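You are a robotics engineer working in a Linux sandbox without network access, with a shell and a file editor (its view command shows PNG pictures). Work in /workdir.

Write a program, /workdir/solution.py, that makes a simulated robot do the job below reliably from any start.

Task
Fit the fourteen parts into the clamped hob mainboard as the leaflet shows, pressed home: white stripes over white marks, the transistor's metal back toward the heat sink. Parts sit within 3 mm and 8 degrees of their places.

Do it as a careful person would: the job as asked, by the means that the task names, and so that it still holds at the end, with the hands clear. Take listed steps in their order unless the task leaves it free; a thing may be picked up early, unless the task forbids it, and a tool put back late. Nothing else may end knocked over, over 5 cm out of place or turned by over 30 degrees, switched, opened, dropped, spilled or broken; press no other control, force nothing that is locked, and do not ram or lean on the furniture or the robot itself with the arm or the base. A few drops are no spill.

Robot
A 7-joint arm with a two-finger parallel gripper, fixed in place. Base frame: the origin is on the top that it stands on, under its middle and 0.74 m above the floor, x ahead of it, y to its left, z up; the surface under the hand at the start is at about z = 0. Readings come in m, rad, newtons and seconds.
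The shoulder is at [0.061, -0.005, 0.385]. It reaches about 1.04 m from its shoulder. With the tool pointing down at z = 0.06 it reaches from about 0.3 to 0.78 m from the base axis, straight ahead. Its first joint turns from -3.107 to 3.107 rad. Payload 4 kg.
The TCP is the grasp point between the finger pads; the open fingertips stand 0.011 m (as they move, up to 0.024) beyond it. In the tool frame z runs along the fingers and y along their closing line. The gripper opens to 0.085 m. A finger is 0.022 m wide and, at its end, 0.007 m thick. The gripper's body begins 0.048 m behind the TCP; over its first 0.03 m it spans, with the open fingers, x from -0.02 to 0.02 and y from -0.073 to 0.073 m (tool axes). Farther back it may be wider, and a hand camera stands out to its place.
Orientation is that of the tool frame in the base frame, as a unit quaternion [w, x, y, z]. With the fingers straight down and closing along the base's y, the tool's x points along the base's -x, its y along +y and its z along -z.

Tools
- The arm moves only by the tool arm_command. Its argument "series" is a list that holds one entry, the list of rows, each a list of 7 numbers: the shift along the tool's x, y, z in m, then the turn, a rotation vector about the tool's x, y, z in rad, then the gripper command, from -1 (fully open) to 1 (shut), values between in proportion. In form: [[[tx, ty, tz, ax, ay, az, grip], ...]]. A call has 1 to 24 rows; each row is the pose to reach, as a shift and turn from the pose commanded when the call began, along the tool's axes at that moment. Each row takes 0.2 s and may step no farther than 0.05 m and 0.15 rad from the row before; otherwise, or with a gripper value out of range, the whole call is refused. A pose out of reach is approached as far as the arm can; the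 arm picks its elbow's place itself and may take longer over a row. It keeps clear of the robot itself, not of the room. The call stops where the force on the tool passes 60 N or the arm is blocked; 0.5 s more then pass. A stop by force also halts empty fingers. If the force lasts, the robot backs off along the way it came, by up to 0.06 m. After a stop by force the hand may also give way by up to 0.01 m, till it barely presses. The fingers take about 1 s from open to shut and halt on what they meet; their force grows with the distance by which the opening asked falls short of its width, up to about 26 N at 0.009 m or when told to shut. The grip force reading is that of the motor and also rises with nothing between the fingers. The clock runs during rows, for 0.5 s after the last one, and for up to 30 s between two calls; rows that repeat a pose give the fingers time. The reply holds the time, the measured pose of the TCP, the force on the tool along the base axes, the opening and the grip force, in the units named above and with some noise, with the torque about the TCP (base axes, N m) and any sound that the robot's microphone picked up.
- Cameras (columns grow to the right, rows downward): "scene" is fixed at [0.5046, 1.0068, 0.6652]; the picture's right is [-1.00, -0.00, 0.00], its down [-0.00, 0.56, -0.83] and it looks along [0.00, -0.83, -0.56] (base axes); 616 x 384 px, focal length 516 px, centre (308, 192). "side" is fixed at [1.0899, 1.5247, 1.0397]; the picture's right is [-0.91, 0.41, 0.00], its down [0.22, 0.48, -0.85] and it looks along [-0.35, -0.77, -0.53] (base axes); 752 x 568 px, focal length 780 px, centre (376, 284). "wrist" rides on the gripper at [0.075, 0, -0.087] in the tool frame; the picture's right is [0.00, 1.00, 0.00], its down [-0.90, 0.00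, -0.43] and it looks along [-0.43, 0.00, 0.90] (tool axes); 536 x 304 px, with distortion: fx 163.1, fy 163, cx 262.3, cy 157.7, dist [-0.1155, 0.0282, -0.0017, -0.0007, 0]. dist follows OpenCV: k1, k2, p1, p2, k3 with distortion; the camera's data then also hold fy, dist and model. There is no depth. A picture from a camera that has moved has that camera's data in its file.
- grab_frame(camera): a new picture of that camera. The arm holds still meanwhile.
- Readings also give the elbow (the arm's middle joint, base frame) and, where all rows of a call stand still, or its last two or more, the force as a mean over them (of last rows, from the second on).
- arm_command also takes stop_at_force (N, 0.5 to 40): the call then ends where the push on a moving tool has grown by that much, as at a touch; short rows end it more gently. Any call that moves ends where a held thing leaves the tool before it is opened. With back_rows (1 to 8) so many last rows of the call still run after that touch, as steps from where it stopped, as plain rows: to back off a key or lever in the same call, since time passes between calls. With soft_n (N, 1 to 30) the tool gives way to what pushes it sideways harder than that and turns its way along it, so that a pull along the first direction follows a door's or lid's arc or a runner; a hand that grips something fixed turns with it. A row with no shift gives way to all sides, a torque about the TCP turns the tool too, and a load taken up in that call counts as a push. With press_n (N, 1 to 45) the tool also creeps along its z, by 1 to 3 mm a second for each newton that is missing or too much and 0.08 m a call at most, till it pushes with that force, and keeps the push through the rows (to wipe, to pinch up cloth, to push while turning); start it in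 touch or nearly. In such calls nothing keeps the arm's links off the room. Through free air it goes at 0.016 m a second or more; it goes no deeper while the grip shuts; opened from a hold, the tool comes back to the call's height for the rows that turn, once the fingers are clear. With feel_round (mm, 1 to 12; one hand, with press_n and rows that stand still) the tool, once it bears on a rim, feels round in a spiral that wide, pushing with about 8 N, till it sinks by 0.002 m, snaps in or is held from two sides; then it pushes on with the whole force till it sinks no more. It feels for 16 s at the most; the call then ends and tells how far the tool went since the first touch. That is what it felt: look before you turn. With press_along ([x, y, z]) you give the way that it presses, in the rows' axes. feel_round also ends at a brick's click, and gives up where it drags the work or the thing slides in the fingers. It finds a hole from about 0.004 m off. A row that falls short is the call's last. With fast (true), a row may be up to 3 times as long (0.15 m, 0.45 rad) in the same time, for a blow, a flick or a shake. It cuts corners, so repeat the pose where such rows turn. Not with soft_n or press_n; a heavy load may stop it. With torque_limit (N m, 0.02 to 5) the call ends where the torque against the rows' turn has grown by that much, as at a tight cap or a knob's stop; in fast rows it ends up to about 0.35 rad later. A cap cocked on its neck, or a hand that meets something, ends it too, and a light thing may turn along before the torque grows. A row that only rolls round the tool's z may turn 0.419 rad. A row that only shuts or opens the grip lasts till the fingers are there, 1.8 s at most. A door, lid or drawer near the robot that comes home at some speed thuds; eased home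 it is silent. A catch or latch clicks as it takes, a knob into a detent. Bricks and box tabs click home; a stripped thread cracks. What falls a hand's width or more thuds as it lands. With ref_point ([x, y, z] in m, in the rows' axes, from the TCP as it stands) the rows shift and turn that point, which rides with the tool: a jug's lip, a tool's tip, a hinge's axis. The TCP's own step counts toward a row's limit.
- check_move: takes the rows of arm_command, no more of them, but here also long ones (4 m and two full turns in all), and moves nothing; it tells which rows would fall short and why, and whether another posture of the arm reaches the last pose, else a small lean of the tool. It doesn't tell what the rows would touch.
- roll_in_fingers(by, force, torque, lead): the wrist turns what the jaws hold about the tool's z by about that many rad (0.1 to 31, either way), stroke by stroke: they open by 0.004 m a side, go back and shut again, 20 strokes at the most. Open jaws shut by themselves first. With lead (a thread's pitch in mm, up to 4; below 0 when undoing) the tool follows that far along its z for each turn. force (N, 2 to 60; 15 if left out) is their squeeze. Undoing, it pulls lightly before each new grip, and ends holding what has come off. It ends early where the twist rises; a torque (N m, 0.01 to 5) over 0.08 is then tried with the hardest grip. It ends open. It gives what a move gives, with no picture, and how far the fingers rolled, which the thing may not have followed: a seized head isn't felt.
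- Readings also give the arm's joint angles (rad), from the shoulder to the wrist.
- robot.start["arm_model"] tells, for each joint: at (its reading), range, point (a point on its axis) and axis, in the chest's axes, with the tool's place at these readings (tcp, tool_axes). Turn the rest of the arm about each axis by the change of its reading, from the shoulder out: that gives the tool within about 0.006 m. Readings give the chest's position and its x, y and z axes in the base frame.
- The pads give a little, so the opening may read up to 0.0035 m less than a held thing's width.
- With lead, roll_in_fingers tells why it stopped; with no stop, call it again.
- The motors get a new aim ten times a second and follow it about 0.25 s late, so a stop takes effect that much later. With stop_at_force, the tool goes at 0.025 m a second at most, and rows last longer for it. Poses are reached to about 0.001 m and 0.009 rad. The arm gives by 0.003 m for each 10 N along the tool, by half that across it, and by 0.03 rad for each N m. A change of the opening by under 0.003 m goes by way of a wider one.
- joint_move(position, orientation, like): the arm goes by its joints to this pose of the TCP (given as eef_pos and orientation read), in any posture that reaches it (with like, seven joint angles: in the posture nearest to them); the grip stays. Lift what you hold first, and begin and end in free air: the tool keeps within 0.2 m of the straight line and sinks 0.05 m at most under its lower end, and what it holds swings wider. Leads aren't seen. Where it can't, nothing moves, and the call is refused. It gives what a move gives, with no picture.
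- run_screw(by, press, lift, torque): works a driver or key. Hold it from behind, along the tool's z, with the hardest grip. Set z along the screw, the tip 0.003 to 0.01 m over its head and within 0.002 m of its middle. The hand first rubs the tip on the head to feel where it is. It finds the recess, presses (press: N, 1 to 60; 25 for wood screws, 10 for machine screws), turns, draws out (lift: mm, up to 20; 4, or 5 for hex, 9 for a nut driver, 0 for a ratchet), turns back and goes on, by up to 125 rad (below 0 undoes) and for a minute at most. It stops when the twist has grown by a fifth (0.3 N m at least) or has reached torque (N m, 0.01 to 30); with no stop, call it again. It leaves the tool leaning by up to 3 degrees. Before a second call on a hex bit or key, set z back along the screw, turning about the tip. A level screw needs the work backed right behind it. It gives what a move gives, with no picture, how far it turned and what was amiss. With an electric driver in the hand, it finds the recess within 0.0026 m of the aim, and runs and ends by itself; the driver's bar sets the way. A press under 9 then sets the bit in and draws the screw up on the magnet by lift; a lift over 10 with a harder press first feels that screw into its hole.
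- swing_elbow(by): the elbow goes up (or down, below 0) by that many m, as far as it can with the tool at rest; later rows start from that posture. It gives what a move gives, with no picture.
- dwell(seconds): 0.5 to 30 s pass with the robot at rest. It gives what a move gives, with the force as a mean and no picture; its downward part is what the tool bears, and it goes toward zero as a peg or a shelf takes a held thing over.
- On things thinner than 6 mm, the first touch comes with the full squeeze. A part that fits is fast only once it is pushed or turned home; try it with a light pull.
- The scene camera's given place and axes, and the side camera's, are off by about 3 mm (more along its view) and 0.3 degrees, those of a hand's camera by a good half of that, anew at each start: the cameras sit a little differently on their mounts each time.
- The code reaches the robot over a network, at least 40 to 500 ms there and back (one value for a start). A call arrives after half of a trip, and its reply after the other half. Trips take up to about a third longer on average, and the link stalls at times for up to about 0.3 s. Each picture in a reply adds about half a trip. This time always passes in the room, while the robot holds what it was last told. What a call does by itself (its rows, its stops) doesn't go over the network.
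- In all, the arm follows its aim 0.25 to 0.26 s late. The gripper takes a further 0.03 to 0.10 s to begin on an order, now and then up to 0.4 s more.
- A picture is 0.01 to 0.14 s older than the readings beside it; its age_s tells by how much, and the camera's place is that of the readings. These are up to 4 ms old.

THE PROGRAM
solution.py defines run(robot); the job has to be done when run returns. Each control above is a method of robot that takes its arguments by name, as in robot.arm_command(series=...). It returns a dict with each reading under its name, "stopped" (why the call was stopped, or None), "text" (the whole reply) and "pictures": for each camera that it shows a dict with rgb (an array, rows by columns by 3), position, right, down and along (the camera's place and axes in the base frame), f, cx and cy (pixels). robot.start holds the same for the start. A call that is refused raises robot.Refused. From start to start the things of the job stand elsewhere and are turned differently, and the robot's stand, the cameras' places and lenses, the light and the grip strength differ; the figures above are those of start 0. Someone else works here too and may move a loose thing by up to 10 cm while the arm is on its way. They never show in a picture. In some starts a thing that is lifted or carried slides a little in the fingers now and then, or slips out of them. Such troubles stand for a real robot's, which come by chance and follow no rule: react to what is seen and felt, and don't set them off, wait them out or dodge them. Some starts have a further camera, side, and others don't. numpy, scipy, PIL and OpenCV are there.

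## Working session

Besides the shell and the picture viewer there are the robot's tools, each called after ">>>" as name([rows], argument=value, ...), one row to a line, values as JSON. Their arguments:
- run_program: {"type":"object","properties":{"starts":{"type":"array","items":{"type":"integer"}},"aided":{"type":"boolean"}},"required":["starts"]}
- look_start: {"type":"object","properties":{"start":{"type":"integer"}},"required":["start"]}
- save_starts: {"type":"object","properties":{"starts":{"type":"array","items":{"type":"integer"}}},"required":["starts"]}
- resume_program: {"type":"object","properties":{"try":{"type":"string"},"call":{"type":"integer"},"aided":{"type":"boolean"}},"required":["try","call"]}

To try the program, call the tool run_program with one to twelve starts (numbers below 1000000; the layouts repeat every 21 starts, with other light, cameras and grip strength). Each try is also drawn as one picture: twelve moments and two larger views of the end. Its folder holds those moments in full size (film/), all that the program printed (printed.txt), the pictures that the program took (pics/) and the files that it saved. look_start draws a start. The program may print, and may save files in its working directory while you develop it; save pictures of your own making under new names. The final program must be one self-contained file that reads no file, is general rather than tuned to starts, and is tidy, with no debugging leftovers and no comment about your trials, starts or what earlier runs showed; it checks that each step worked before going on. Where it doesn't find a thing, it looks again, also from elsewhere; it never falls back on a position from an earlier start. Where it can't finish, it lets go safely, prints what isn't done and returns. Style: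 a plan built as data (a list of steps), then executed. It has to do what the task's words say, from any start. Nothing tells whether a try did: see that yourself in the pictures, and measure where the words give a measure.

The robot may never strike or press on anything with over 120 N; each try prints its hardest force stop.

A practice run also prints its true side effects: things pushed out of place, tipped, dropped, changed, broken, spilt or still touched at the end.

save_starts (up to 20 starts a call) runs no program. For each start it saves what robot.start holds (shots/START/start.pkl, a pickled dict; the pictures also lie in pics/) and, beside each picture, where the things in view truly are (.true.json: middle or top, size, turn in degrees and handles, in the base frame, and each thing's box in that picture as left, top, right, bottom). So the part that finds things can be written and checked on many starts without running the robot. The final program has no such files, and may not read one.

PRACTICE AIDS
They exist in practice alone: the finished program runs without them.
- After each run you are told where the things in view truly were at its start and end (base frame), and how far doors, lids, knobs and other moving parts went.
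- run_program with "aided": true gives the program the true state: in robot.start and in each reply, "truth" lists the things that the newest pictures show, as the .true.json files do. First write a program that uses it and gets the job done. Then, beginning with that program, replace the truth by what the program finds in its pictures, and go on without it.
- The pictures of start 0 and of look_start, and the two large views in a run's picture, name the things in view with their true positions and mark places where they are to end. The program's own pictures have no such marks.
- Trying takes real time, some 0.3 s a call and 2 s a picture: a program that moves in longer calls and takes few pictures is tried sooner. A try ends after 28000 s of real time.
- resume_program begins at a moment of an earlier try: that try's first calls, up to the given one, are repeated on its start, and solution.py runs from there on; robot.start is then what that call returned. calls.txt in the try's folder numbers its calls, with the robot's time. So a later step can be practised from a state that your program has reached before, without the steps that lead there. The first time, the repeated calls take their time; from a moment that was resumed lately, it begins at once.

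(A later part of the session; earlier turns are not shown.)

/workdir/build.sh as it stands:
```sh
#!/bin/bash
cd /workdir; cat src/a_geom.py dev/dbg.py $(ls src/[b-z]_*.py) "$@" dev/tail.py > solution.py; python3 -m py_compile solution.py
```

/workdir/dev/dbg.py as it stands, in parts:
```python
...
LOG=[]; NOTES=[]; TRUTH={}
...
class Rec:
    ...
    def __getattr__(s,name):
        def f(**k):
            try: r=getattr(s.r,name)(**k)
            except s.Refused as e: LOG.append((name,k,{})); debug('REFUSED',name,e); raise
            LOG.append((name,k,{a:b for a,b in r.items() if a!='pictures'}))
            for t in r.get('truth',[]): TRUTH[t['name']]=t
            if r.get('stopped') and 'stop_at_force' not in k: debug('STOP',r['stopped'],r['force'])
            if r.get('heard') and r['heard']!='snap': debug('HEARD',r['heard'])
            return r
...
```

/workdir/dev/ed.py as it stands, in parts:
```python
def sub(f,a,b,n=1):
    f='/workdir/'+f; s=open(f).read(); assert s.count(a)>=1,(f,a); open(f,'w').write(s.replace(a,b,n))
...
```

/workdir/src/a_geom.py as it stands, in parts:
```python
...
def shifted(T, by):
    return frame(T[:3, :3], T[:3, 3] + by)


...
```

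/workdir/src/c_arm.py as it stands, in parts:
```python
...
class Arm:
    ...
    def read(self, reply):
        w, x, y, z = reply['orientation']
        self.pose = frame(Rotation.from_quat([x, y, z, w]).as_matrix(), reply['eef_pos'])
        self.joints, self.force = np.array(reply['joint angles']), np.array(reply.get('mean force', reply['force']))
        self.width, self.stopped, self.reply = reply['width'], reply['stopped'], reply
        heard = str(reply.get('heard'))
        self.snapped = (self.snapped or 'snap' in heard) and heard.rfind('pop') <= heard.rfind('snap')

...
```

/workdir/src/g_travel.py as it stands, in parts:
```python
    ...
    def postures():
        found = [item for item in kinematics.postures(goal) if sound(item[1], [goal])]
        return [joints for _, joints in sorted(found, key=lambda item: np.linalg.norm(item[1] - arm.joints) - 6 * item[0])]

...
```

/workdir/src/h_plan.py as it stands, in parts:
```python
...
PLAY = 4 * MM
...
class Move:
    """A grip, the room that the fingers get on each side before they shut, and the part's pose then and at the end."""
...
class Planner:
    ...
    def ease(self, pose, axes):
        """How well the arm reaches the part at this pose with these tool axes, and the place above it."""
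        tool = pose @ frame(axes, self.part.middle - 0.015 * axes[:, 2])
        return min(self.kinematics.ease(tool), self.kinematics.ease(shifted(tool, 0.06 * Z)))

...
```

```bash
cd /workdir && cat src/d_world.py src/g_travel.py src/h_plan.py
```

```text
# ---------------------------------------------------------------- keeping clear, and choosing grips

PAD = 22 * MM
HAND = np.vstack([box_skin((-20, -38, -100), (20, 38, -48), 13), tube_skin(39, (-100, -120, -140)),
                  tube_skin(48, np.arange(-160, -350, -30)), box_skin((-56, -19, -124), (-33, 19, -83), 13),
                  box_skin((40, -46, -173), (83, 46, -144), 23),
                  [(x, y, z) for x, z in ((62, -93), (74, -88), (86, -83), (98, -107), (74, -118), (50, -110))
                   for y in (-14, 0, 14)]]) * MM
FINGER = np.vstack([lattice(np.linspace(-11, 11, 7), (0, 3.3, 6.7), (0, -4, -9, -16, -26, -37)),
                    lattice((-7.5, 0, 7.5), (10, 13.7), (-6.5, -12, -18, -25, -32)),
                    [(x, y, z) for x in (-17, -6, 6, 17) for y, z in ((8, -39), (17, -39), (24, -43), (31, -48),
                                                                     (36, -56), (36, -70), (36, -85))]]) * MM


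def finger_points(width):
    points = FINGER + [0, width / 2, fingertip(width)]
    return np.vstack([points, points * [1, -1, 1]])


class Obstacles:
    """The table and a set of boxes, each given as its pose and half size."""

    def __init__(self, boxes):
        self.table = 0.0
        self.back = np.array([inverse(T) for T, _ in boxes]).reshape(-1, 4, 4)
        self.half = np.array([half for _, half in boxes]).reshape(-1, 3)

    def distances(self, points, which=slice(None)):
        back = self.back[which]
        over = np.abs(points @ back[:, :3, :3].transpose(0, 2, 1) + back[:, None, :3, 3]) - self.half[which, None]
        return np.sqrt((np.maximum(over, 0) ** 2).sum(-1)) + np.minimum(over.max(-1), 0)

    def clearance(self, points, enough=0.03, tall_factor=1):
        """How far these points are from everything; the distances from tall things count so many times."""
        middle = (points.min(0) + points.max(0)) / 2
        near = self.distances(middle[None])[:, 0] < np.linalg.norm(points.max(0) - middle) + enough
        distances = self.distances(points, near).min(1) * np.where(self.half[near, 2] > 0.1, tall_factor, 1)
        return min(enough, points[:, 2].min() - self.table, distances.min(initial=1))

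    def shortfall(self, T, widths, fingers, body):
        """By how much the hand at T lacks these clearances at these openings; at most zero if it is clear."""
        lack = fingers - self.clearance(apply(T, np.vstack([finger_points(w) for w in widths])), fingers + 0.01)
        return max(lack, body - self.clearance(apply(T, HAND), body + 0.01))

    def above(self, T, points, margin):
        """The pose raised until these points of the tool have this much room."""
        while T[2, 3] < 0.5 and (lack := margin - self.clearance(apply(T, points), margin + 0.01, 2)) > 0:
            T = shifted(T, Z * max(lack, 2 * MM))
        return T


@dataclass
class Grip:
    """The tool's pose in the part's frame."""
    hand: np.ndarray
    width: float
    hold: float


def contact_patch(part, axis):
    """Points of the part's middle section that pads closing along this axis would bear on, and the width there."""
    x, y, z = (np.linspace(-s / 2, s / 2, int(s / (1.3 * MM)) + 2) for s in part.size)
    line = np.linspace(-0.7, 0.7, 2) * MM
    if part.shape == 'can' and abs(axis[2]) < 0.5:
        return part.middle + lattice(line, z) @ np.stack([np.cross(Z, axis), Z]), part.size[0]
    if part.shape == 'rod':
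        return part.middle + lattice(line, x) @ np.stack([np.cross(X, axis), X]), part.size[1]
    along = np.argmax(np.abs(axis))
    points = lattice(*[[0] if i == along else values for i, values in enumerate((x, y, z))])
    if part.shape == 'ring' and along == 0:
        points = lattice([0], y, (part.size[2] - part.size[0]) / 2 + np.linspace(-2, 2, 4) * MM)
    if along == 2:
        return part.middle - Z * PIN / 2 + points, part.size[2] + PIN
    return part.middle + points, part.size[along]


def closing_axes(part, pose):
    """Directions in the part's frame along which the fingers may close, as it lies."""
    up = pose[2, :3]
    if part.shape == 'rod':
        return [unit(np.cross(X, up))]
    if part.shape == 'can' and abs(up[2]) < 0.95:
        return [unit(np.cross(Z, up))] + [Z] * int(abs(up[2]) < 0.3)
    if part.shape == 'can':
        return [turn(angle * Z) @ X for angle in np.arange(0, 180, 30) * DEG]
    return [axis for axis in (X, Y, Z) if abs(axis @ up) < 0.62]


def best_grip(part, axes, places, least):
    """The firmest grip with these tool axes that is clear at each place (pose, obstacles, play, clearance)."""
    patch, width = contact_patch(part, axes[:, 1])
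    flat, across = (patch - part.middle) @ axes[:, [0, 2]], (patch[0] - part.middle) @ axes[:, 1]
    step = 1.0 * MM
    span = np.abs(flat[:, 0]).max() + 8 * MM
    tips = lattice(np.arange(-int(span / step), int(span / step) + 1) * step,
                   np.arange(flat[:, 1].min() + 2 * MM, min(flat[:, 1].max() + 6 * MM, flat[:, 1].min() + 0.03), step))
    inside = np.minimum(PAD / 2 - np.abs(flat[:, 0] - tips[:, :1]), tips[:, 1:] - flat[:, 1])
    cover = np.clip(inside / (2 * MM), 0, 1)
    weight = cover.sum(1) + 1e-9
    centre = cover @ flat / weight[:, None]
    spread = np.sqrt(np.maximum(cover @ (flat ** 2).sum(1) / weight - (centre ** 2).sum(1), 0))
    lever = np.linalg.norm((centre @ axes[:, [0, 2]].T)[:, :2], axis=1)
    hold = 5 * np.tanh(spread / (5 * MM)) - 0.12 * lever / MM - 0.03 * np.abs(centre[:, 0] - tips[:, 0]) / MM
    hold -= 0.02 * (tips[:, 1] - flat[:, 1].min()) / MM
    hold[spread < least] = -np.inf
    while np.isfinite(hold.max()):
        i = np.argmax(hold)
        hand = frame(axes, part.middle + axes @ [tips[i, 0], across, tips[i, 1] - fingertip(width)])
        for pose, obstacles, play, clear in places:
            lack = obstacles.shortfall(pose @ hand, (width, min(width + 2 * play, STROKE)), clear, clear + 4 * MM)
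            if lack > 0:
                hold[np.linalg.norm(tips - tips[i], axis=1) < max(lack, step / 2)] = -np.inf
                break
        else:
            return Grip(hand, width, hold[i])
    return None


def tool_axes(part, pose, tilts):
    """Tool axes in the part's frame for each way to close on it, with the fingers tilted by these angles."""
    for axis in closing_axes(part, pose):
        down = unit(axis * (axis @ pose[2, :3]) - pose[2, :3])
        for y, tilt in itertools.product((axis, -axis), tilts):
            z = turn(tilt * DEG * y) @ down
            yield np.stack([np.cross(y, z), y, z], 1), tilt


# ---------------------------------------------------------------- travelling and looking

def route(arm, goal, joints, obstacles, points, calm=0):
    """Tool poses from the arm's aim up, across and down to the goal, turning as the joints would on the way there.

    On a calm route the tool stands upright and at an easy reach for most of the way."""
    kinematics = arm.kinematics
    start, end = kinematics.bearing(arm.aim), kinematics.bearing(goal)

    def attitude(share):
        T = kinematics.forward(arm.joints + share * (joints - arm.joints))[0]
        return turn(-kinematics.bearing(T)[0] * Z) @ T[:3, :3]

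    first, last = (turn_vector(attitude(share).T @ turn(-bearing[0] * Z) @ T[:3, :3])
                   for share, bearing, T in ((0, start, arm.aim), (1, end, goal)))
    length = max(gap(arm.aim, goal)[0], 0.2 * np.abs(joints - arm.joints).max()) + 0.3 * calm
    shares, path = np.linspace(0, 1, 3 + int(length / 0.015)), []
    for share in shares:
        bearing = start + share * (end - start)
        T = kinematics.pose(bearing)
        T[:3, :3] = turn(bearing[0] * Z) @ attitude(share) @ turn(first + share * (last - first))
        bearing, weight = kinematics.bearing(T), calm * min(1, 4 * share, 4 - 4 * share)
        bearing[1] += weight * (np.clip(bearing[1], 0.38, 0.62) - bearing[1])
        bearing[3:5] *= 1 - weight
        path.append(obstacles.above(kinematics.pose(bearing), points, min(0.035, 0.009 + 0.4 * length * min(share, 1 - share))))
    heights = np.array([T[2, 3] for T in path])
    for i, T in enumerate(path):
        T[2, 3] = (heights - 0.015 * np.maximum(np.abs(np.arange(len(path)) - i) - 2, 0)).max()
    rising = arm.line(arm.aim, path[0], 0.02) + [path[0]] if path[0][2, 3] > arm.aim[2, 3] + MM else []
    poses = [path[0]]
    for T, ahead in zip(path[1:], path[2:] + [None]):
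        if ahead is None or len(arm.line(poses[-1], ahead, 0.04)) > 1:
            poses += arm.line(poses[-1], T, 0.04)
    if path[-1][2, 3] > goal[2, 3] + MM:
        poses += [path[-1]] * 2 + arm.line(path[-1], goal, 0.015)
    return rising, poses[1:] + [goal] * 2


def detour(arm, goal, joints, obstacles, points):
    """Postures that lead by the joints from above the arm's aim to above the goal, clear of the obstacles."""
    kinematics = arm.kinematics
    for lifts in sorted(lattice(*[(0, 0.04, 0.09, 0.16, 0.26)] * 2), key=sum):
        tops = [obstacles.above(shifted(T, lift * Z), points, 0.03) for T, lift in zip((arm.aim, goal), lifts)]
        first, last = (kinematics.track(posture, arm.line(T, top)) for posture, T, top in zip((arm.joints, joints), (arm.aim, goal), tops))
        if first is not None and last is not None:
            postures = np.linspace(first, last, 4 * int(np.ceil(np.abs(last - first).max() / 0.8 + 0.01)) + 1)
            if all(obstacles.clearance(apply(kinematics.forward(posture)[0], points), 0.03, 2) > 0.022 for posture in postures):
                return tops[0], postures[4::4]
    return None


def travel(arm, goal, obstacles, opening=None, load=(), onward=()):
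    """Take the tool to the goal clear of the obstacles, setting the opening on the way; tells whether it is there."""
    kinematics = arm.kinematics
    openings = [arm.width] if opening is None else np.linspace(arm.width, opening, 4)
    points = np.vstack([HAND, *map(finger_points, openings), np.reshape(load, (-1, 3))])
    grip = arm.grip if opening is None else grip_for(opening)

    def sound(joints, poses):
        reached = kinematics.track(joints, [*poses, *onward])
        return reached is not None and abs(reached[4]) < 2.4 and abs(reached[2]) < 1.2 and kinematics.margin(reached) > 0.07

    def postures():
        found = [item for item in kinematics.postures(goal) if sound(item[1], [goal])]
        return [joints for _, joints in sorted(found, key=lambda item: np.linalg.norm(item[1] - arm.joints) - 6 * item[0])]

    for calm, joints in itertools.product((0, 0.6, 1), postures()[:3]):
        rising, poses = route(arm, goal, joints, obstacles, points, calm)
        if max(T[2, 3] for T in poses) < max(arm.aim[2, 3], goal[2, 3], 0.2) + 0.2 and sound(arm.joints, rising + poses):
            debug('travel', calm, len(poses), arm.joints.round(2), joints.round(2))
            if arm.follow(rising + poses, [arm.grip] * len(rising) + [grip] * len(poses)):
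                return arm.rest()
            debug('SHORT', arm.joints.round(2), arm.reply['text'][:200])
            if arm.stopped:
                return False
            break
    for joints in postures():
        if plan := detour(arm, goal, joints, obstacles, points):
            debug('DETOUR', len(plan[1]), plan[0][2, 3].round(2), arm.joints.round(2), joints.round(2))
            arm.move(plan[0], step=0.03)
            if all(arm.jump(kinematics.forward(posture)[0], posture) for posture in plan[1]):
                rising, poses = route(arm, goal, joints, obstacles, points)
                if arm.follow(rising + poses, [arm.grip] * len(rising) + [grip] * len(poses)):
                    return arm.rest()
            if arm.stopped:
                return False
    debug('NOWAY', (arm.aim, arm.joints, goal, points, list(onward), obstacles.back, obstacles.half, arm.width) if 'Fake' in str(type(arm.robot)) else len(postures()))
    return False


def viewpoint(arm, camera, target, direction, radius, distances, obstacles):
    """A tool pose from which the hand camera sees this ball from about that direction, as close as may be."""
    options = []
    ways = [unit(turn(swerve * Z) @ direction + steeper * Z)
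            for swerve in (0, 0.5, -0.5) for steeper in (0, 0.6, 2)]
    if direction[2] > 0.95:
        ways = [direction] + [unit(Z + lean * turn(angle * Z) @ X) for angle in np.arange(8) * np.pi / 4 for lean in (0.3, 0.7)]
    for yaw, pitch in lattice(np.arange(16) * np.pi / 8, np.array([-15, 0, 18, 34]) * DEG):
        R = turn(yaw * Z) @ turn(pitch * Y) @ DOWNWARD
        effort = 0.12 * gap(frame(R), arm.aim)[1]
        for way in ways:
            x, y, z = -way @ R @ camera[:3, :3]
            for distance in distances:
                extent = np.arctan(radius / distance)
                if z > 0.5 and abs(np.arctan(x / z)) < min(0.67, 1 - extent) and extent - 0.8 < np.arctan(y / z) < 0.1 - extent:
                    cost = np.log(distance) + 1.2 * np.arccos(min(way @ direction, 1)) + effort + 0.2 * abs(x / z)
                    options.append((cost, R, target + distance * way))
    sight = np.linspace(0.25, 1, 12)[:, None]
    for _, R, eye in sorted(options, key=lambda option: option[0]):
        T = frame(R, eye - R @ camera[:3, 3])
        if arm.kinematics.ease(T) > 0.15 and obstacles.shortfall(T, [LOOK_OPENING], 0.014, 0.018) <= 0 \
                and obstacles.distances(target + sight * (eye - target) + 0.004 * Z).min(initial=1) > -0.002:
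            return T
    return None



# ---------------------------------------------------------------- planning a part's next move

PLAY = 4 * MM
TIGHT_PLAY = 2 * MM
GRAZE = 0.9 * MM * Z  # the fingers may come this much nearer to what is under them
OVER_CLIPS = 10.2 * MM
STAGING_TIERS = (  # the hand's sideways rolls, the fingers' play, their clearance and the least spread of their contact
    ((0,), PLAY, 1.5 * MM, 1.5 * MM), ((0,), TIGHT_PLAY, 0.7 * MM, 0.8 * MM),
    ((8, -8, 15, -15, 22, -22), 2 * PLAY, 1.5 * MM, 1.2 * MM), ((0,), MM, -0.7 * MM, 0.6 * MM))
BARE_TABLE = Obstacles([])
FOAM_EDGE = Obstacles([(frame(at=0.1 * Y), (0.1, 0.1, FOAM_TOP))])


@dataclass
class Move:
    """A grip, the room that the fingers get on each side before they shut, and the part's pose then and at the end."""
    score: float
    grip: Grip
    play: float
    source: np.ndarray
    goal: np.ndarray


@dataclass
class Rest:
    """A way for a part to rest: its pose at a site, what stands round it there, and the moves that fit it from there."""
    pose: np.ndarray
    around: Obstacles
    exits: list
    worth: float


class Planner:
    def __init__(self, scene, kinematics, part):
        self.scene, self.kinematics, self.part, self.obstacles = scene, kinematics, part, scene.obstacles([part])
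        self.rests = {}

    def ease(self, pose, axes):
        """How well the arm reaches the part at this pose with these tool axes, and the place above it."""
        tool = pose @ frame(axes, self.part.middle - 0.015 * axes[:, 2])
        return min(self.kinematics.ease(tool), self.kinematics.ease(shifted(tool, 0.06 * Z)))

    def doubt(self, axes):
        """A grip like one that has failed is tried last."""
        return 2.5 * sum(np.trace(axes.T @ other) > 2.85 for other in self.part.failed)

    def fittings(self, pose, around, reachable=True):
        """Moves from this pose straight to the seat, the best first."""
        part, options, moves = self.part, [], []
        for axes, _ in tool_axes(part, pose, (0,) if part.shape == 'rod' else (0, 15, -15, 30, -30, 45, -50, -56, -61, -65)):
            upright = 1 if part.shape == 'rod' else -axes[2, 2]
            for seat in self.scene.seats(part) if upright > np.cos(46 * DEG) and abs(axes[2, 1]) < 0.5 or part.shape == 'rod' else ():
                if part.shape == 'rod':
                    seat = shifted(seat, Z * OVER_CLIPS) @ turned(frame(), X * np.arctan2(pose[2, 1], pose[2, 2]), part.middle)
                ease = min(self.ease(seat, axes), self.ease(pose, axes) if reachable else 1)
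                if ease > 0.05:
                    options.append((3 * ease + 7 * upright - self.doubt(axes), axes, seat))
        for score, axes, seat in sorted(options, key=lambda option: -option[0]):
            if len(moves) < 6:
                grip = best_grip(part, axes, [(shifted(pose, GRAZE), around, PLAY, 1.5 * MM), (seat, self.obstacles, TIGHT_PLAY, 0.6 * MM)], 1.1 * MM)
                moves += [Move(score + grip.hold - 2 * (grip.width > 0.06), grip, PLAY, pose, seat)] if grip else []
        return sorted(moves, key=lambda move: -move.score)

    def slants(self):
        """The part's directions that may point up when it leans on a foam block's edge."""
        part = self.part
        angle = (58 if part.size[1] < 8 * MM else 42) * DEG
        return [np.array([0, side * np.cos(angle), np.sin(angle)]) for side in (1, -1)
                if part.shape in ('box', 'ring') and not part.stands and part.size[2] * np.sin(angle) > FOAM_TOP + 2 * MM]

    def ways_to_rest(self, axis, on_side):
        """The part's directions that may point up when fingers closing along this axis set it down."""
        part, up = self.part, self.part.pose[2, :3]
        if part.shape == 'rod':
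            return [unit(up * (0, 1, 1))]
        if part.shape == 'can':
            sides = tube_skin(1, [0], 8) if abs(axis[2]) > 0.5 else [np.cross(Z, axis), np.cross(axis, Z)]
        else:
            sides = [Y, -Y] + [X, -X] * int(part.shape == 'box' and (abs(up[0]) > 0.6 or part.size[1] > 0.01)) + self.slants()
        ends = [-Z] * int(part.shape == 'can' or up[2] < -0.6 or abs(up[0]) > 0.6) + [Z] * int(part.stands and up[2] > 0.6)
        return [way for way in [*sides, *ends * (not on_side)] if abs(way @ axis) < 0.1]

    def rest(self, up):
        """The part set down with this direction up, on the bare table or leaning on an edge that runs along x."""
        part, R, propped = self.part, swing(up, Z), 0.3 < up[2] < 0.95
        pose = resting(part, (turn(np.pi * (propped and R[1, 2] < 0) * Z) @ R)[None], np.zeros(3), 0)[0]
        if propped:
            points = apply(pose, part.fine[0])
            pose = shifted(pose, -Y * points[points[:, 2] < FOAM_TOP, 1].max())
        around = FOAM_EDGE if propped else BARE_TABLE
        exits = self.fittings(pose, around, False)
        leads_on = up[2] < -0.9 if part.shape == 'can' else abs(up[1]) > 0.9 and bool(self.slants())
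        worth = 0.5 * exits[0].score - 1.8 * propped - abs(up[0]) * (part.shape == 'box') if exits else -1.5 if leads_on else -4
        return Rest(pose, around, exits, worth - 2 * sum(up @ other > 0.95 for other in part.rested))

    def edges(self):
        """Free sites along the foam blocks' edges, with y pointing into the block."""
        scene, sites = self.scene, []
        for foam, quarter, along in itertools.product(scene.foams, range(4), (0, 0.025, -0.025, 0.045, -0.045)):
            out = FOAM_SIZE[1 - quarter % 2] / 2
            site = foam.pose @ frame(turn(quarter * 90 * DEG * Z)) @ frame(at=(along, -out, -FOAM_TOP))
            room = scene.obstacles([self.part, foam]).distances(apply(site, [(0, -0.012, 0.01), (0, 0.012, 0.025)])).min()
            if room > self.part.radius + 0.012 and scene.on_table(site[:3, 3], 0.07):
                sites.append(site)
        return sites

    def spots(self):
        """Free places on the table, the best first."""
        points = Sheet(self.scene.floor(), (0.96, 0.66), 0.03).points.reshape(-1, 3)
        room = self.obstacles.distances(points + 0.01 * Z).min(0) - self.part.radius
        reach = np.linalg.norm(points[:, :2] - self.kinematics.shoulder[:2], axis=1)
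        cost = (np.linalg.norm(points - self.scene.board.pose[:3, 3], axis=1) + 0.3 * np.linalg.norm(points - self.part.pose[:3, 3], axis=1)
                - 6 * np.minimum(room, 0.05) + 2 * np.maximum(np.abs(reach - 0.5) - 0.1, 0))
        order = np.argsort(cost)
        return points[order][(self.scene.on_table(points, 0.1) & (room > 0.015))[order]][:40]

    def setting_down(self, grip, rest):
        """The best free place for this way of resting, from which one of its exits can be taken."""
        def room(pose, grip):
            return self.obstacles.shortfall(shifted(pose @ grip.hand, 3 * MM * Z), [min(grip.width + 0.02, STROKE)], 3 * MM, 6 * MM) <= 0

        found = []
        groups = [self.edges()] if rest.around is FOAM_EDGE else [[frame(turn(yaw * DEG * Z), spot) for yaw in range(0, 360, 30)] for spot in self.spots()]
        for number, sites in enumerate(groups):
            for pose in (site @ rest.pose for site in sites):
                ease = self.ease(pose, grip.hand[:3, :3])
                if ease > 0.15 and room(pose, grip):
                    distance, turning = gap(pose, self.part.pose)
                    onward = [move.score + 5 * after for move in rest.exits[:4]
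                              if (after := self.ease(pose, move.grip.hand[:3, :3])) > 0.15 and room(pose, move.grip)]
                    if onward or not rest.exits:
                        found.append((3 * ease + max(onward, default=0) - 0.15 * turning - distance - 0.03 * number, pose))
            if found and number >= 9:
                break
        return max(found, key=lambda item: item[0])[1] if found else None

    def shifts(self, on_side, rolls):
        """Ways to take the part up and lay it down, the best first; a hand rolled sideways tips the part as it shuts."""
        part, options = self.part, []
        for (axes, tilt), roll in itertools.product(tool_axes(part, part.pose, (0, 15, -15, 30, -30, 42, -42, -50, -58)), rolls):
            source = turned(part.pose, roll * DEG * np.cross(Z, part.pose[:3, :3] @ axes[:, 1]), apply(part.pose, part.middle))
            ease = self.ease(source, axes)
            for up in self.ways_to_rest(axes[:, 1], on_side) if ease > 0 else ():
                lean = np.arccos(np.clip(-axes[:, 2] @ up, -1, 1))
                if lean < 59 * DEG:
                    key = tuple(up.round(1))
                    rest = self.rests[key] = self.rests.get(key) or self.rest(up)
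                    cost = (tilt * DEG) ** 2 + lean ** 2 + 0.2 * abs(roll) + 2.5 * abs(axes[2, 1]) + self.doubt(axes)
                    options.append((rest.worth + 3 * ease - cost, axes, source, rest))
        return sorted(options, key=lambda option: -option[0])

    def staging(self, on_side=False):
        """The best move that sets the part down elsewhere, so that it can be fitted from there."""
        for rolls, play, clear, least in STAGING_TIERS:
            grips, counts = [], collections.Counter()
            for score, axes, source, rest in self.shifts(on_side, rolls):
                if len(grips) < 12 and counts[id(rest)] < 5:
                    places = [(shifted(source, GRAZE * clear / (1.5 * MM)), self.obstacles, play, clear), (rest.pose, rest.around, PLAY, MM)]
                    grip = best_grip(self.part, axes, places, least)
                    if grip and self.kinematics.ease(source @ grip.hand) > 0:
                        grips.append((score + 0.7 * grip.hold - 2 * (grip.width > 0.06), grip, source, rest))
                        counts[id(rest)] += 1
            for score, grip, source, rest in sorted(grips, key=lambda item: -item[0]):
                goal = self.setting_down(grip, rest)
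                if goal is not None:
                    return Move(score, grip, play, source, goal)
        return None

    def pressing(self, seat, start):
        """The tool's pose with the shut fingertips on top of the part at this seat, and the point that bears on it."""
        part, options = self.part, []
        for yaw, lean in lattice((90, -90, 0, 180), (0, 8, -8, 16, -16, 26, -26)):
            axes = turn(yaw * DEG * Z) @ DOWNWARD @ turn(lean * DEG * Y)
            tip = np.array([-np.sign(axes[2, 0].round(3)) * PAD / 2 * (part.shape in ('box', 'can')), 0, fingertip(0)])
            tool = seat @ frame(axes, part.size[2] * Z - axes @ tip)
            lack = self.obstacles.shortfall(tool, [0], 1.2 * MM, 5 * MM)
            ease = min(self.kinematics.ease(tool), self.kinematics.ease(shifted(tool, 0.04 * Z)), 0.2)
            cost = 0.004 * abs(lean) + 0.05 * (yaw in (0, 180)) + 300 * max(lack, 0) + 0.005 * gap(tool, start)[1]
            options.append((ease - cost, tool, tip))
        return max(options, key=lambda option: option[0])[1:]
```

```bash
cd /workdir && cat dev/ed.py && python3 - <<'E'
exec(open('dev/ed.py').read())
sub('dev/dbg.py',"        def f(**k):\n","        def f(**k):\n            if len(LOG)>1300: raise RuntimeError('watchdog')\n")
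sub('src/h_plan.py',"""                moves += [Move(score + grip.hold - 2 * (grip.width > 0.06), grip, PLAY, pose, seat)] if grip else []
""","""                if grip and self.reaches(seat @ grip.hand) and (not reachable or self.reaches(pose @ grip.hand)):
                    moves.append(Move(score + grip.hold - 2 * (grip.width > 0.06), grip, PLAY, pose, seat))
""")
sub('src/h_plan.py',"""    def doubt(self, axes):""","""    def reaches(self, tool):
        return all(self.kinematics.postures(shifted(tool, height * Z)) for height in (0, 0.05))

    def doubt(self, axes):""")
sub('src/h_plan.py',"if grip and self.kinematics.ease(source @ grip.hand) > 0:","if grip and self.reaches(source @ grip.hand):")
E
./build.sh && cat dev/v.sh && cat src/g_scene.py
```

```text
def sub(f,a,b,n=1):
    f='/workdir/'+f; s=open(f).read(); assert s.count(a)>=1,(f,a); open(f,'w').write(s.replace(a,b,n))
def between(f,a,b,new):
    f='/workdir/'+f; s=open(f).read(); i=s.index(a); j=s.index(b,i) if b else len(s); open(f,'w').write(s[:i]+new+s[j:])
#!/bin/bash
# compact view of a run's debug file: v.sh RUN FROM TO [extra grep -v]
awk -v a=$2 -v b=$3 '{n=substr($1,2)+0; if(n>=a&&n<=b)print}' /workdir/runs/$1/debug.txt | grep -v "travel\|   ->\| spot \|grasp\| map \|${4:-zzzz}" | sed -E 's/stopped in row [0-9]+: the force on the tool changed.*/touch/; s/; the commanded pose is now the measured one//; s/([0-9]\.[0-9]{3})[0-9]+/\1/g; s/ None $//; s/, /,/g; s/  +/ /g; s/-?0\.0([],])/0\1/g; s/\.0([],])/\1/g; s/STOP stopped in row . it sank and bears.*/sank/' | grep -v "=====\| sank\|it sank" | cut -c1-170


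# ---------------------------------------------------------------- what stands where

WORKPLACE = (1.5, 0.9)
UNSEEN_HEIGHT = 0.09  # a thin, shiny top doesn't show, so unknown things count as this tall
COME_IN_FOAM = ('transistor', 'rectifier', 'control card')
SEARCH_ORDER = ('yellow capacitor', 'blue can', 'purple can', 'ring choke', 'transformer', 'heat sink', 'control card',
                'black capacitor', 'grey capacitor', 'rectifier', 'relay', 'transistor', 'buzzer', 'fuse')


class Scene:
    def __init__(self):
        self.parts, self.clutter = parts_list(), []
        self.table = Thing([block('table', 4000, 4000, -30, 0)], frame())
        self.board = Thing(board_solids())
        self.foams, self.tall = [], [Thing(stand_solids(), frame())]

    def things(self, but=()):
        """All that stands on the table, as far as its place is known."""
        return [thing for thing in (self.board, *self.foams, *self.tall, *self.parts) if thing.pose is not None and thing not in but]

    def obstacles(self, but=()):
        return Obstacles([box for thing in self.things(but) for box in thing.boxes()] + self.clutter)

    def floor(self, height=0.0):
        """The board's frame, at this height over the table."""
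        return frame(self.board.pose[:3, :3], (*self.board.pose[:2, 3], height))

    def seats(self, part):
        return [self.board.pose @ frame(turn(angle * DEG * Z), part.seat) for angle in part.turns]

    def loose(self):
        return [part for part in self.parts if not part.fitted]

    def loose_near(self, pose, part, within):
        """The other loose parts that come this close to the part at this pose, the nearest first."""
        box = Obstacles([(pose @ frame(at=part.middle), part.size / 2)])
        others = [(box.distances(apply(other.pose, other.skin)).min(), other) for other in self.loose()
                  if other is not part and other.pose is not None]
        return [other for room, other in sorted(others, key=lambda item: item[0]) if room < within]

    def ground(self, points, but=None):
        """The height of what a thing would rest on at these points."""
        heights = np.zeros(points.shape[:-1])
        fitted = [part for part in self.parts if part.fitted and part is not but]
        for pose, half in self.board.boxes()[:2] + [thing.boxes()[0] for thing in self.foams + fitted]:
            heights[(np.abs(apply(inverse(pose), points)[..., :2]) < half[:2]).all(-1)] = pose[2, 3] + half[2]
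        return heights

    def on_table(self, points, margin=0.0):
        top = self.table.solids[0]
        return (apply(inverse(self.table.pose), points)[..., :2] @ top.out.T < top.offsets[:-2] - margin).all(-1)

    def map_out(self, pictures):
        """Find the table's outline, the wall, the leaflet and the foam blocks; tells whether all are there."""
        unhidden = [np.float32(picture.render([self.table, self.tall[0]])[1] == 'table') for picture in pictures]

        def shows(points, paint):
            seen = np.array([np.where(picture.sample(points, mask) > 0.99, likeness(picture.sample(points), paint) > 1.5, np.nan)
                             for picture, mask in zip(pictures, unhidden)])
            return np.nansum(seen, 0), np.isfinite(seen).sum(0)

        def pink(points):
            count, views = shows(points, 'pink')
            return (2 * count - views) / np.maximum(views, 1)

        def covered(points):
            count, views = shows(points, 'table')
            return np.where(count > 0, -1, (views > 0) * self.on_table(points))

        sheet = Sheet(self.floor(), WORKPLACE, 5 * MM)
        green = cv2.morphologyEx(np.uint8(shows(sheet.points, 'table')[0] > 0), cv2.MORPH_OPEN, np.ones((9, 9)))
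        if not green.any():
            return False
        outline = sheet.local(cv2.approxPolyDP(cv2.convexHull(cv2.findNonZero(green)), 2, True)[:, 0])
        self.table = Thing([Solid('table', outline / MM, -30, 0)], self.floor())
        self.foams = [Thing(foam_solids(), pose) for vote, pose in find_rectangles(pink, self.floor(FOAM_TOP), WORKPLACE, FOAM_SIZE, 3) if vote > 0.55]
        vote, foot = find_rectangles(covered, self.floor() @ frame(at=0.25 * Y), (1.0, 0.5), LEAFLET_FOOT, 1, np.arange(-30, 31, 5) * DEG)[0]
        face = foot @ frame(turn(-LEAFLET_SLANT * X), -Y * LEAFLET_FOOT[1] / 2)
        wall = Thing([block('any', 3000, 100, 0, 900, y=outline[:, 1].max() / MM + 50)], self.floor())
        self.tall[1:] = [wall, Thing(leaflet_solids(), face)]
        debug('map', round(vote, 2), apply(inverse(self.floor()), foot[:3, 3]), len(self.foams))
        return vote > 0.4 and len(self.foams) == 2

    def judge(self, part, place, pictures, count=3, thorough=True):
        """The part's pose near this place as the pictures show it, or None if they don't show the place."""
        views = views_of(part, place, pictures, [self.table, *self.things([part])], count)
        levels = np.unique(self.ground(place + np.vstack([0 * Z, tube_skin(part.radius / 2, [0], 8)]), part))
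        return estimate(part, place, views, levels, self.obstacles([part]), thorough) if views else None

    def match(self, part, pose, pictures):
        """How well the pictures agree with the part at this pose, or None if they don't show it."""
        views = views_of(part, apply(pose, part.middle), pictures, [self.table, *self.things([part])], 3)
        tallies = [view.tally(pose[None], view.shown(pose, part.fine)) for view in views]
        return sum((value * cover).sum() for value, cover in tallies) / (sum(cover.sum() for _, cover in tallies) + 1) if views else None

    def spot(self, pictures, parts, least=0.1, around=None, span=WORKPLACE):
        """Give a rough pose to those of these parts that the pictures show where nothing known stands."""
        sheet = Sheet(self.floor() if around is None else frame(at=around * (1, 1, 0)), span, 2.5 * MM)
        ground = self.ground(sheet.points)
        points = np.dstack([sheet.points[..., :2], ground + 5 * MM])
        shares, total = dict.fromkeys(PAINTS, 0), 3
        for picture in pictures:
            depth, paints = picture.render([self.table, *self.things()])
            rays = picture.pose[:3, 3] - points
            distance = np.linalg.norm(rays, axis=-1)
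            weight = np.float32((picture.sample(points, depth * (paints != 'any')) > distance - 5 * MM) * rays[..., 2] / distance ** 3)
            for paint, purity in purities(picture.rgb, backdrop(picture.rgb, paints)).items():
                shares[paint] += weight * np.nan_to_num(picture.sample(points, purity))
            total += weight
        near = 1 / (1 + (np.maximum(np.linalg.norm(points - self.board.pose[:3, 3], axis=-1) - 0.4, 0) / 0.1) ** 2)
        room = Obstacles([box for thing in self.tall for box in thing.boxes()]).distances(points.reshape(-1, 3)).min(0)
        near *= np.clip(room.reshape(ground.shape) / (12 * MM), 0, 1)
        in_foam = cv2.erode(np.uint8(np.abs(ground - FOAM_TOP) < MM), np.ones((11, 11)))
        for part in sorted(parts, key=lambda part: SEARCH_ORDER.index(part.name)):
            prior = near * (1 + 1.5 * in_foam * (part.name in COME_IN_FOAM))
            for place in part.missed:
                prior = prior * np.where(np.linalg.norm((points - place)[..., :2], axis=-1) < part.radius + 5 * MM, 0.4, 1)
            self.pick_out(part, pictures, sheet, shares[part.telling] / total, prior, ground, least)

    def pick_out(self, part, pictures, sheet, evidence, prior, ground, least):
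        """Put the part on that patch of its colour which it fits best."""
        inner, outer = np.prod(np.sort(part.size)[1:]) ** 0.5 / 4 / sheet.cell, 1.3 * part.radius / sheet.cell
        votes = prior * (cv2.GaussianBlur(evidence, (0, 0), inner) - cv2.GaussianBlur(evidence, (0, 0), outer))
        for other in self.loose():
            if other.pose is not None:
                cells = sheet.cells(apply(inverse(sheet.pose) @ other.pose, other.hull))
                cv2.fillConvexPoly(votes, cv2.convexHull(np.int32(cells.round())), 0)
        found = []
        for vote, (x, y) in sheet.peaks(votes, part.radius + 5 * MM, 5):
            if vote > max(0.02, 0.3 * votes.max()):
                guess = self.judge(part, np.r_[sheet.points[y, x, :2], ground[y, x] + part.size.min() / 2], pictures, thorough=False)
                if guess and guess.fit > least and guess.match > 2 * least - 0.3:
                    found.append((prior[y, x] * guess.fit * (guess.match + 0.3), guess, vote))
        debug('spot', part.name, [(round(float(v), 2), round(g.match, 2), round(float(r), 2), round(g.fit, 2), apply(inverse(self.floor()), g.pose[:3, 3]).round(3)[:2].tolist()) for r, g, v in found])
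        if found:
            part.pose = max(found, key=lambda item: item[0])[1].pose

    def find_clutter(self, pictures):
        """Box in whatever else stands about: columns that look strange and that no picture sees through."""
        sheet, sights = Sheet(self.floor(), WORKPLACE, 5 * MM), []
        for picture in pictures:
            depth, paints = picture.render([self.table, *self.things()])
            strange = np.uint8(backdrop(picture.rgb, paints) < 1)
            plain = 1 - cv2.dilate(strange | np.uint8(paints == 'any'), np.ones((4, 4)))
            sights.append((picture, depth * plain, cv2.dilate(cv2.erode(strange, np.ones((2, 2))), np.ones((5, 5)))))
        ground = self.ground(sheet.points)
        known = Obstacles([box for thing in self.things(self.foams) for box in thing.boxes()])
        room = np.array([known.distances(row).min(0) for row in np.dstack([sheet.points[..., :2], ground + 5 * MM])])
        standing, heights = self.on_table(sheet.points, 0.03) & (room > 12 * MM), np.zeros(ground.shape)
        for rise in np.arange(5, 120, 10) * MM:
            points = np.dstack([sheet.points[..., :2], ground + rise])
            through = sum(picture.sample(points, depth) > np.linalg.norm(points - picture.pose[:3, 3], axis=-1)
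                          for picture, depth, _ in sights)
            odd = sum(picture.sample(points, strange) > 0.5 for picture, _, strange in sights)
            standing &= (through == 0) & (odd > (rise < 0.01))
            heights[standing] = ground[standing] + (rise + 10 * MM if rise < 0.11 else 0.3)
        raised = cv2.erode(np.uint8(ground > 0), np.ones((5, 5))) > 0
        bare = cv2.erode(np.uint8(ground == 0), np.ones((5, 5))) > 0
        _, labels, stats, _ = cv2.connectedComponentsWithStats(np.uint8(bare & (heights > 0)))
        heights = np.where((labels > 0) & (stats[labels, cv2.CC_STAT_AREA] > 4), np.maximum(heights, UNSEEN_HEIGHT), heights * raised)
        self.clutter = []
        for row, line in enumerate(heights.reshape(len(heights) // 2, 2, -1, 2).max((1, 3))):
            for height, run in itertools.groupby(range(len(line)), line.__getitem__):
                if height:
                    run = list(run)
                    middle = sheet.place((run[0] + run[-1] + 0.5, 2 * row + 0.5)) + Z * height / 2
                    self.clutter.append((frame(sheet.pose[:3, :3], middle), np.array([len(run) * sheet.cell, sheet.cell, height / 2])))
```

```bash
cd /workdir && (nohup sh -c 'python3 dev/fk.py all > v/mock_all.txt 2>&1; SEED=1 python3 dev/fk.py all > v/mock_s1.txt 2>&1' >/dev/null 2>&1 &) ; head -30 dev/fk.py
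```

```text
exec(open('/workdir/dev/lib.py').read())
from multiprocessing import Pool
class Fake:
    class Refused(Exception): pass
    def __init__(s,i):
        s.start=pickle.load(open(f'/workdir/shots/{i}/start.pkl','rb')); s.kin=Kinematics(s.start); s.q=np.array(s.start['joint angles'])
        w,x,y,z=s.start['orientation']; s.T=frame(Rotation.from_quat([x,y,z,w]).as_matrix(),s.start['eef_pos']); s.w=0.085; s.block=0; s.t=0; s.n=dict(j=0)
    def reply(s,**k):
        x,y,z,w=Rotation.from_matrix(s.T[:3,:3]).as_quat()
        return dict(dict(time=round(s.t),eef_pos=s.T[:3,3].tolist(),orientation=[w,x,y,z],force=[0,0,0],wrist_torque=[0,0,0],width=s.w,stopped=None,text='',**{'joint angles':s.q}),**k)
    def arm_command(s,series,**o):
        T0=s.T; last=np.eye(4); assert 1<=len(series[0])<=24
        if o.get('stop_at_force') in (2,2.5) and len(series[0])>5: return s.reply(stopped='touch')
        for r in series[0]:
            S=frame(turn(r[3:6]),r[:3]); d,a=gap(last,S); assert d<=0.05 and a<=0.15,(d,a); last=S
            q=s.kin.track(s.q,[T0@S]); s.t+=0.2
            if q is None: s.n['short']=s.n.get('short',0)+1; return s.reply(text='out of reach')
            s.q=q; s.T=T0@S; s.w=max((1-r[6])/2*STROKE,s.block if r[6]==1 else 0)
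            if r[6]<1: s.block=0
        s.t+=0.8
        if 'press_n' in o: return s.reply(heard='snap' if s.w<1e-4 else None)
        return s.reply()
    def joint_move(s,position,orientation,like):
        w,x,y,z=orientation; s.T=frame(Rotation.from_quat([x,y,z,w]).as_matrix(),position); s.q=np.array(like); s.n['j']+=1; return s.reply()
def one(k):
    global debug,print
    log=[]; debug=lambda *a: log.append(a); print=lambda *a: log.append(('P',)+a)
    S,n=layout(k); F=Fake(n); J=Job(F); J.scene=S; rng=np.random.default_rng(k+int(os.environ.get('SEED',0)))
    def inspect(p):
        return Estimate(p.pose,1,1,0.0 if p.name=='buzzer' else 0.1,lean_of(p,p.pose)>6*DEG)
```

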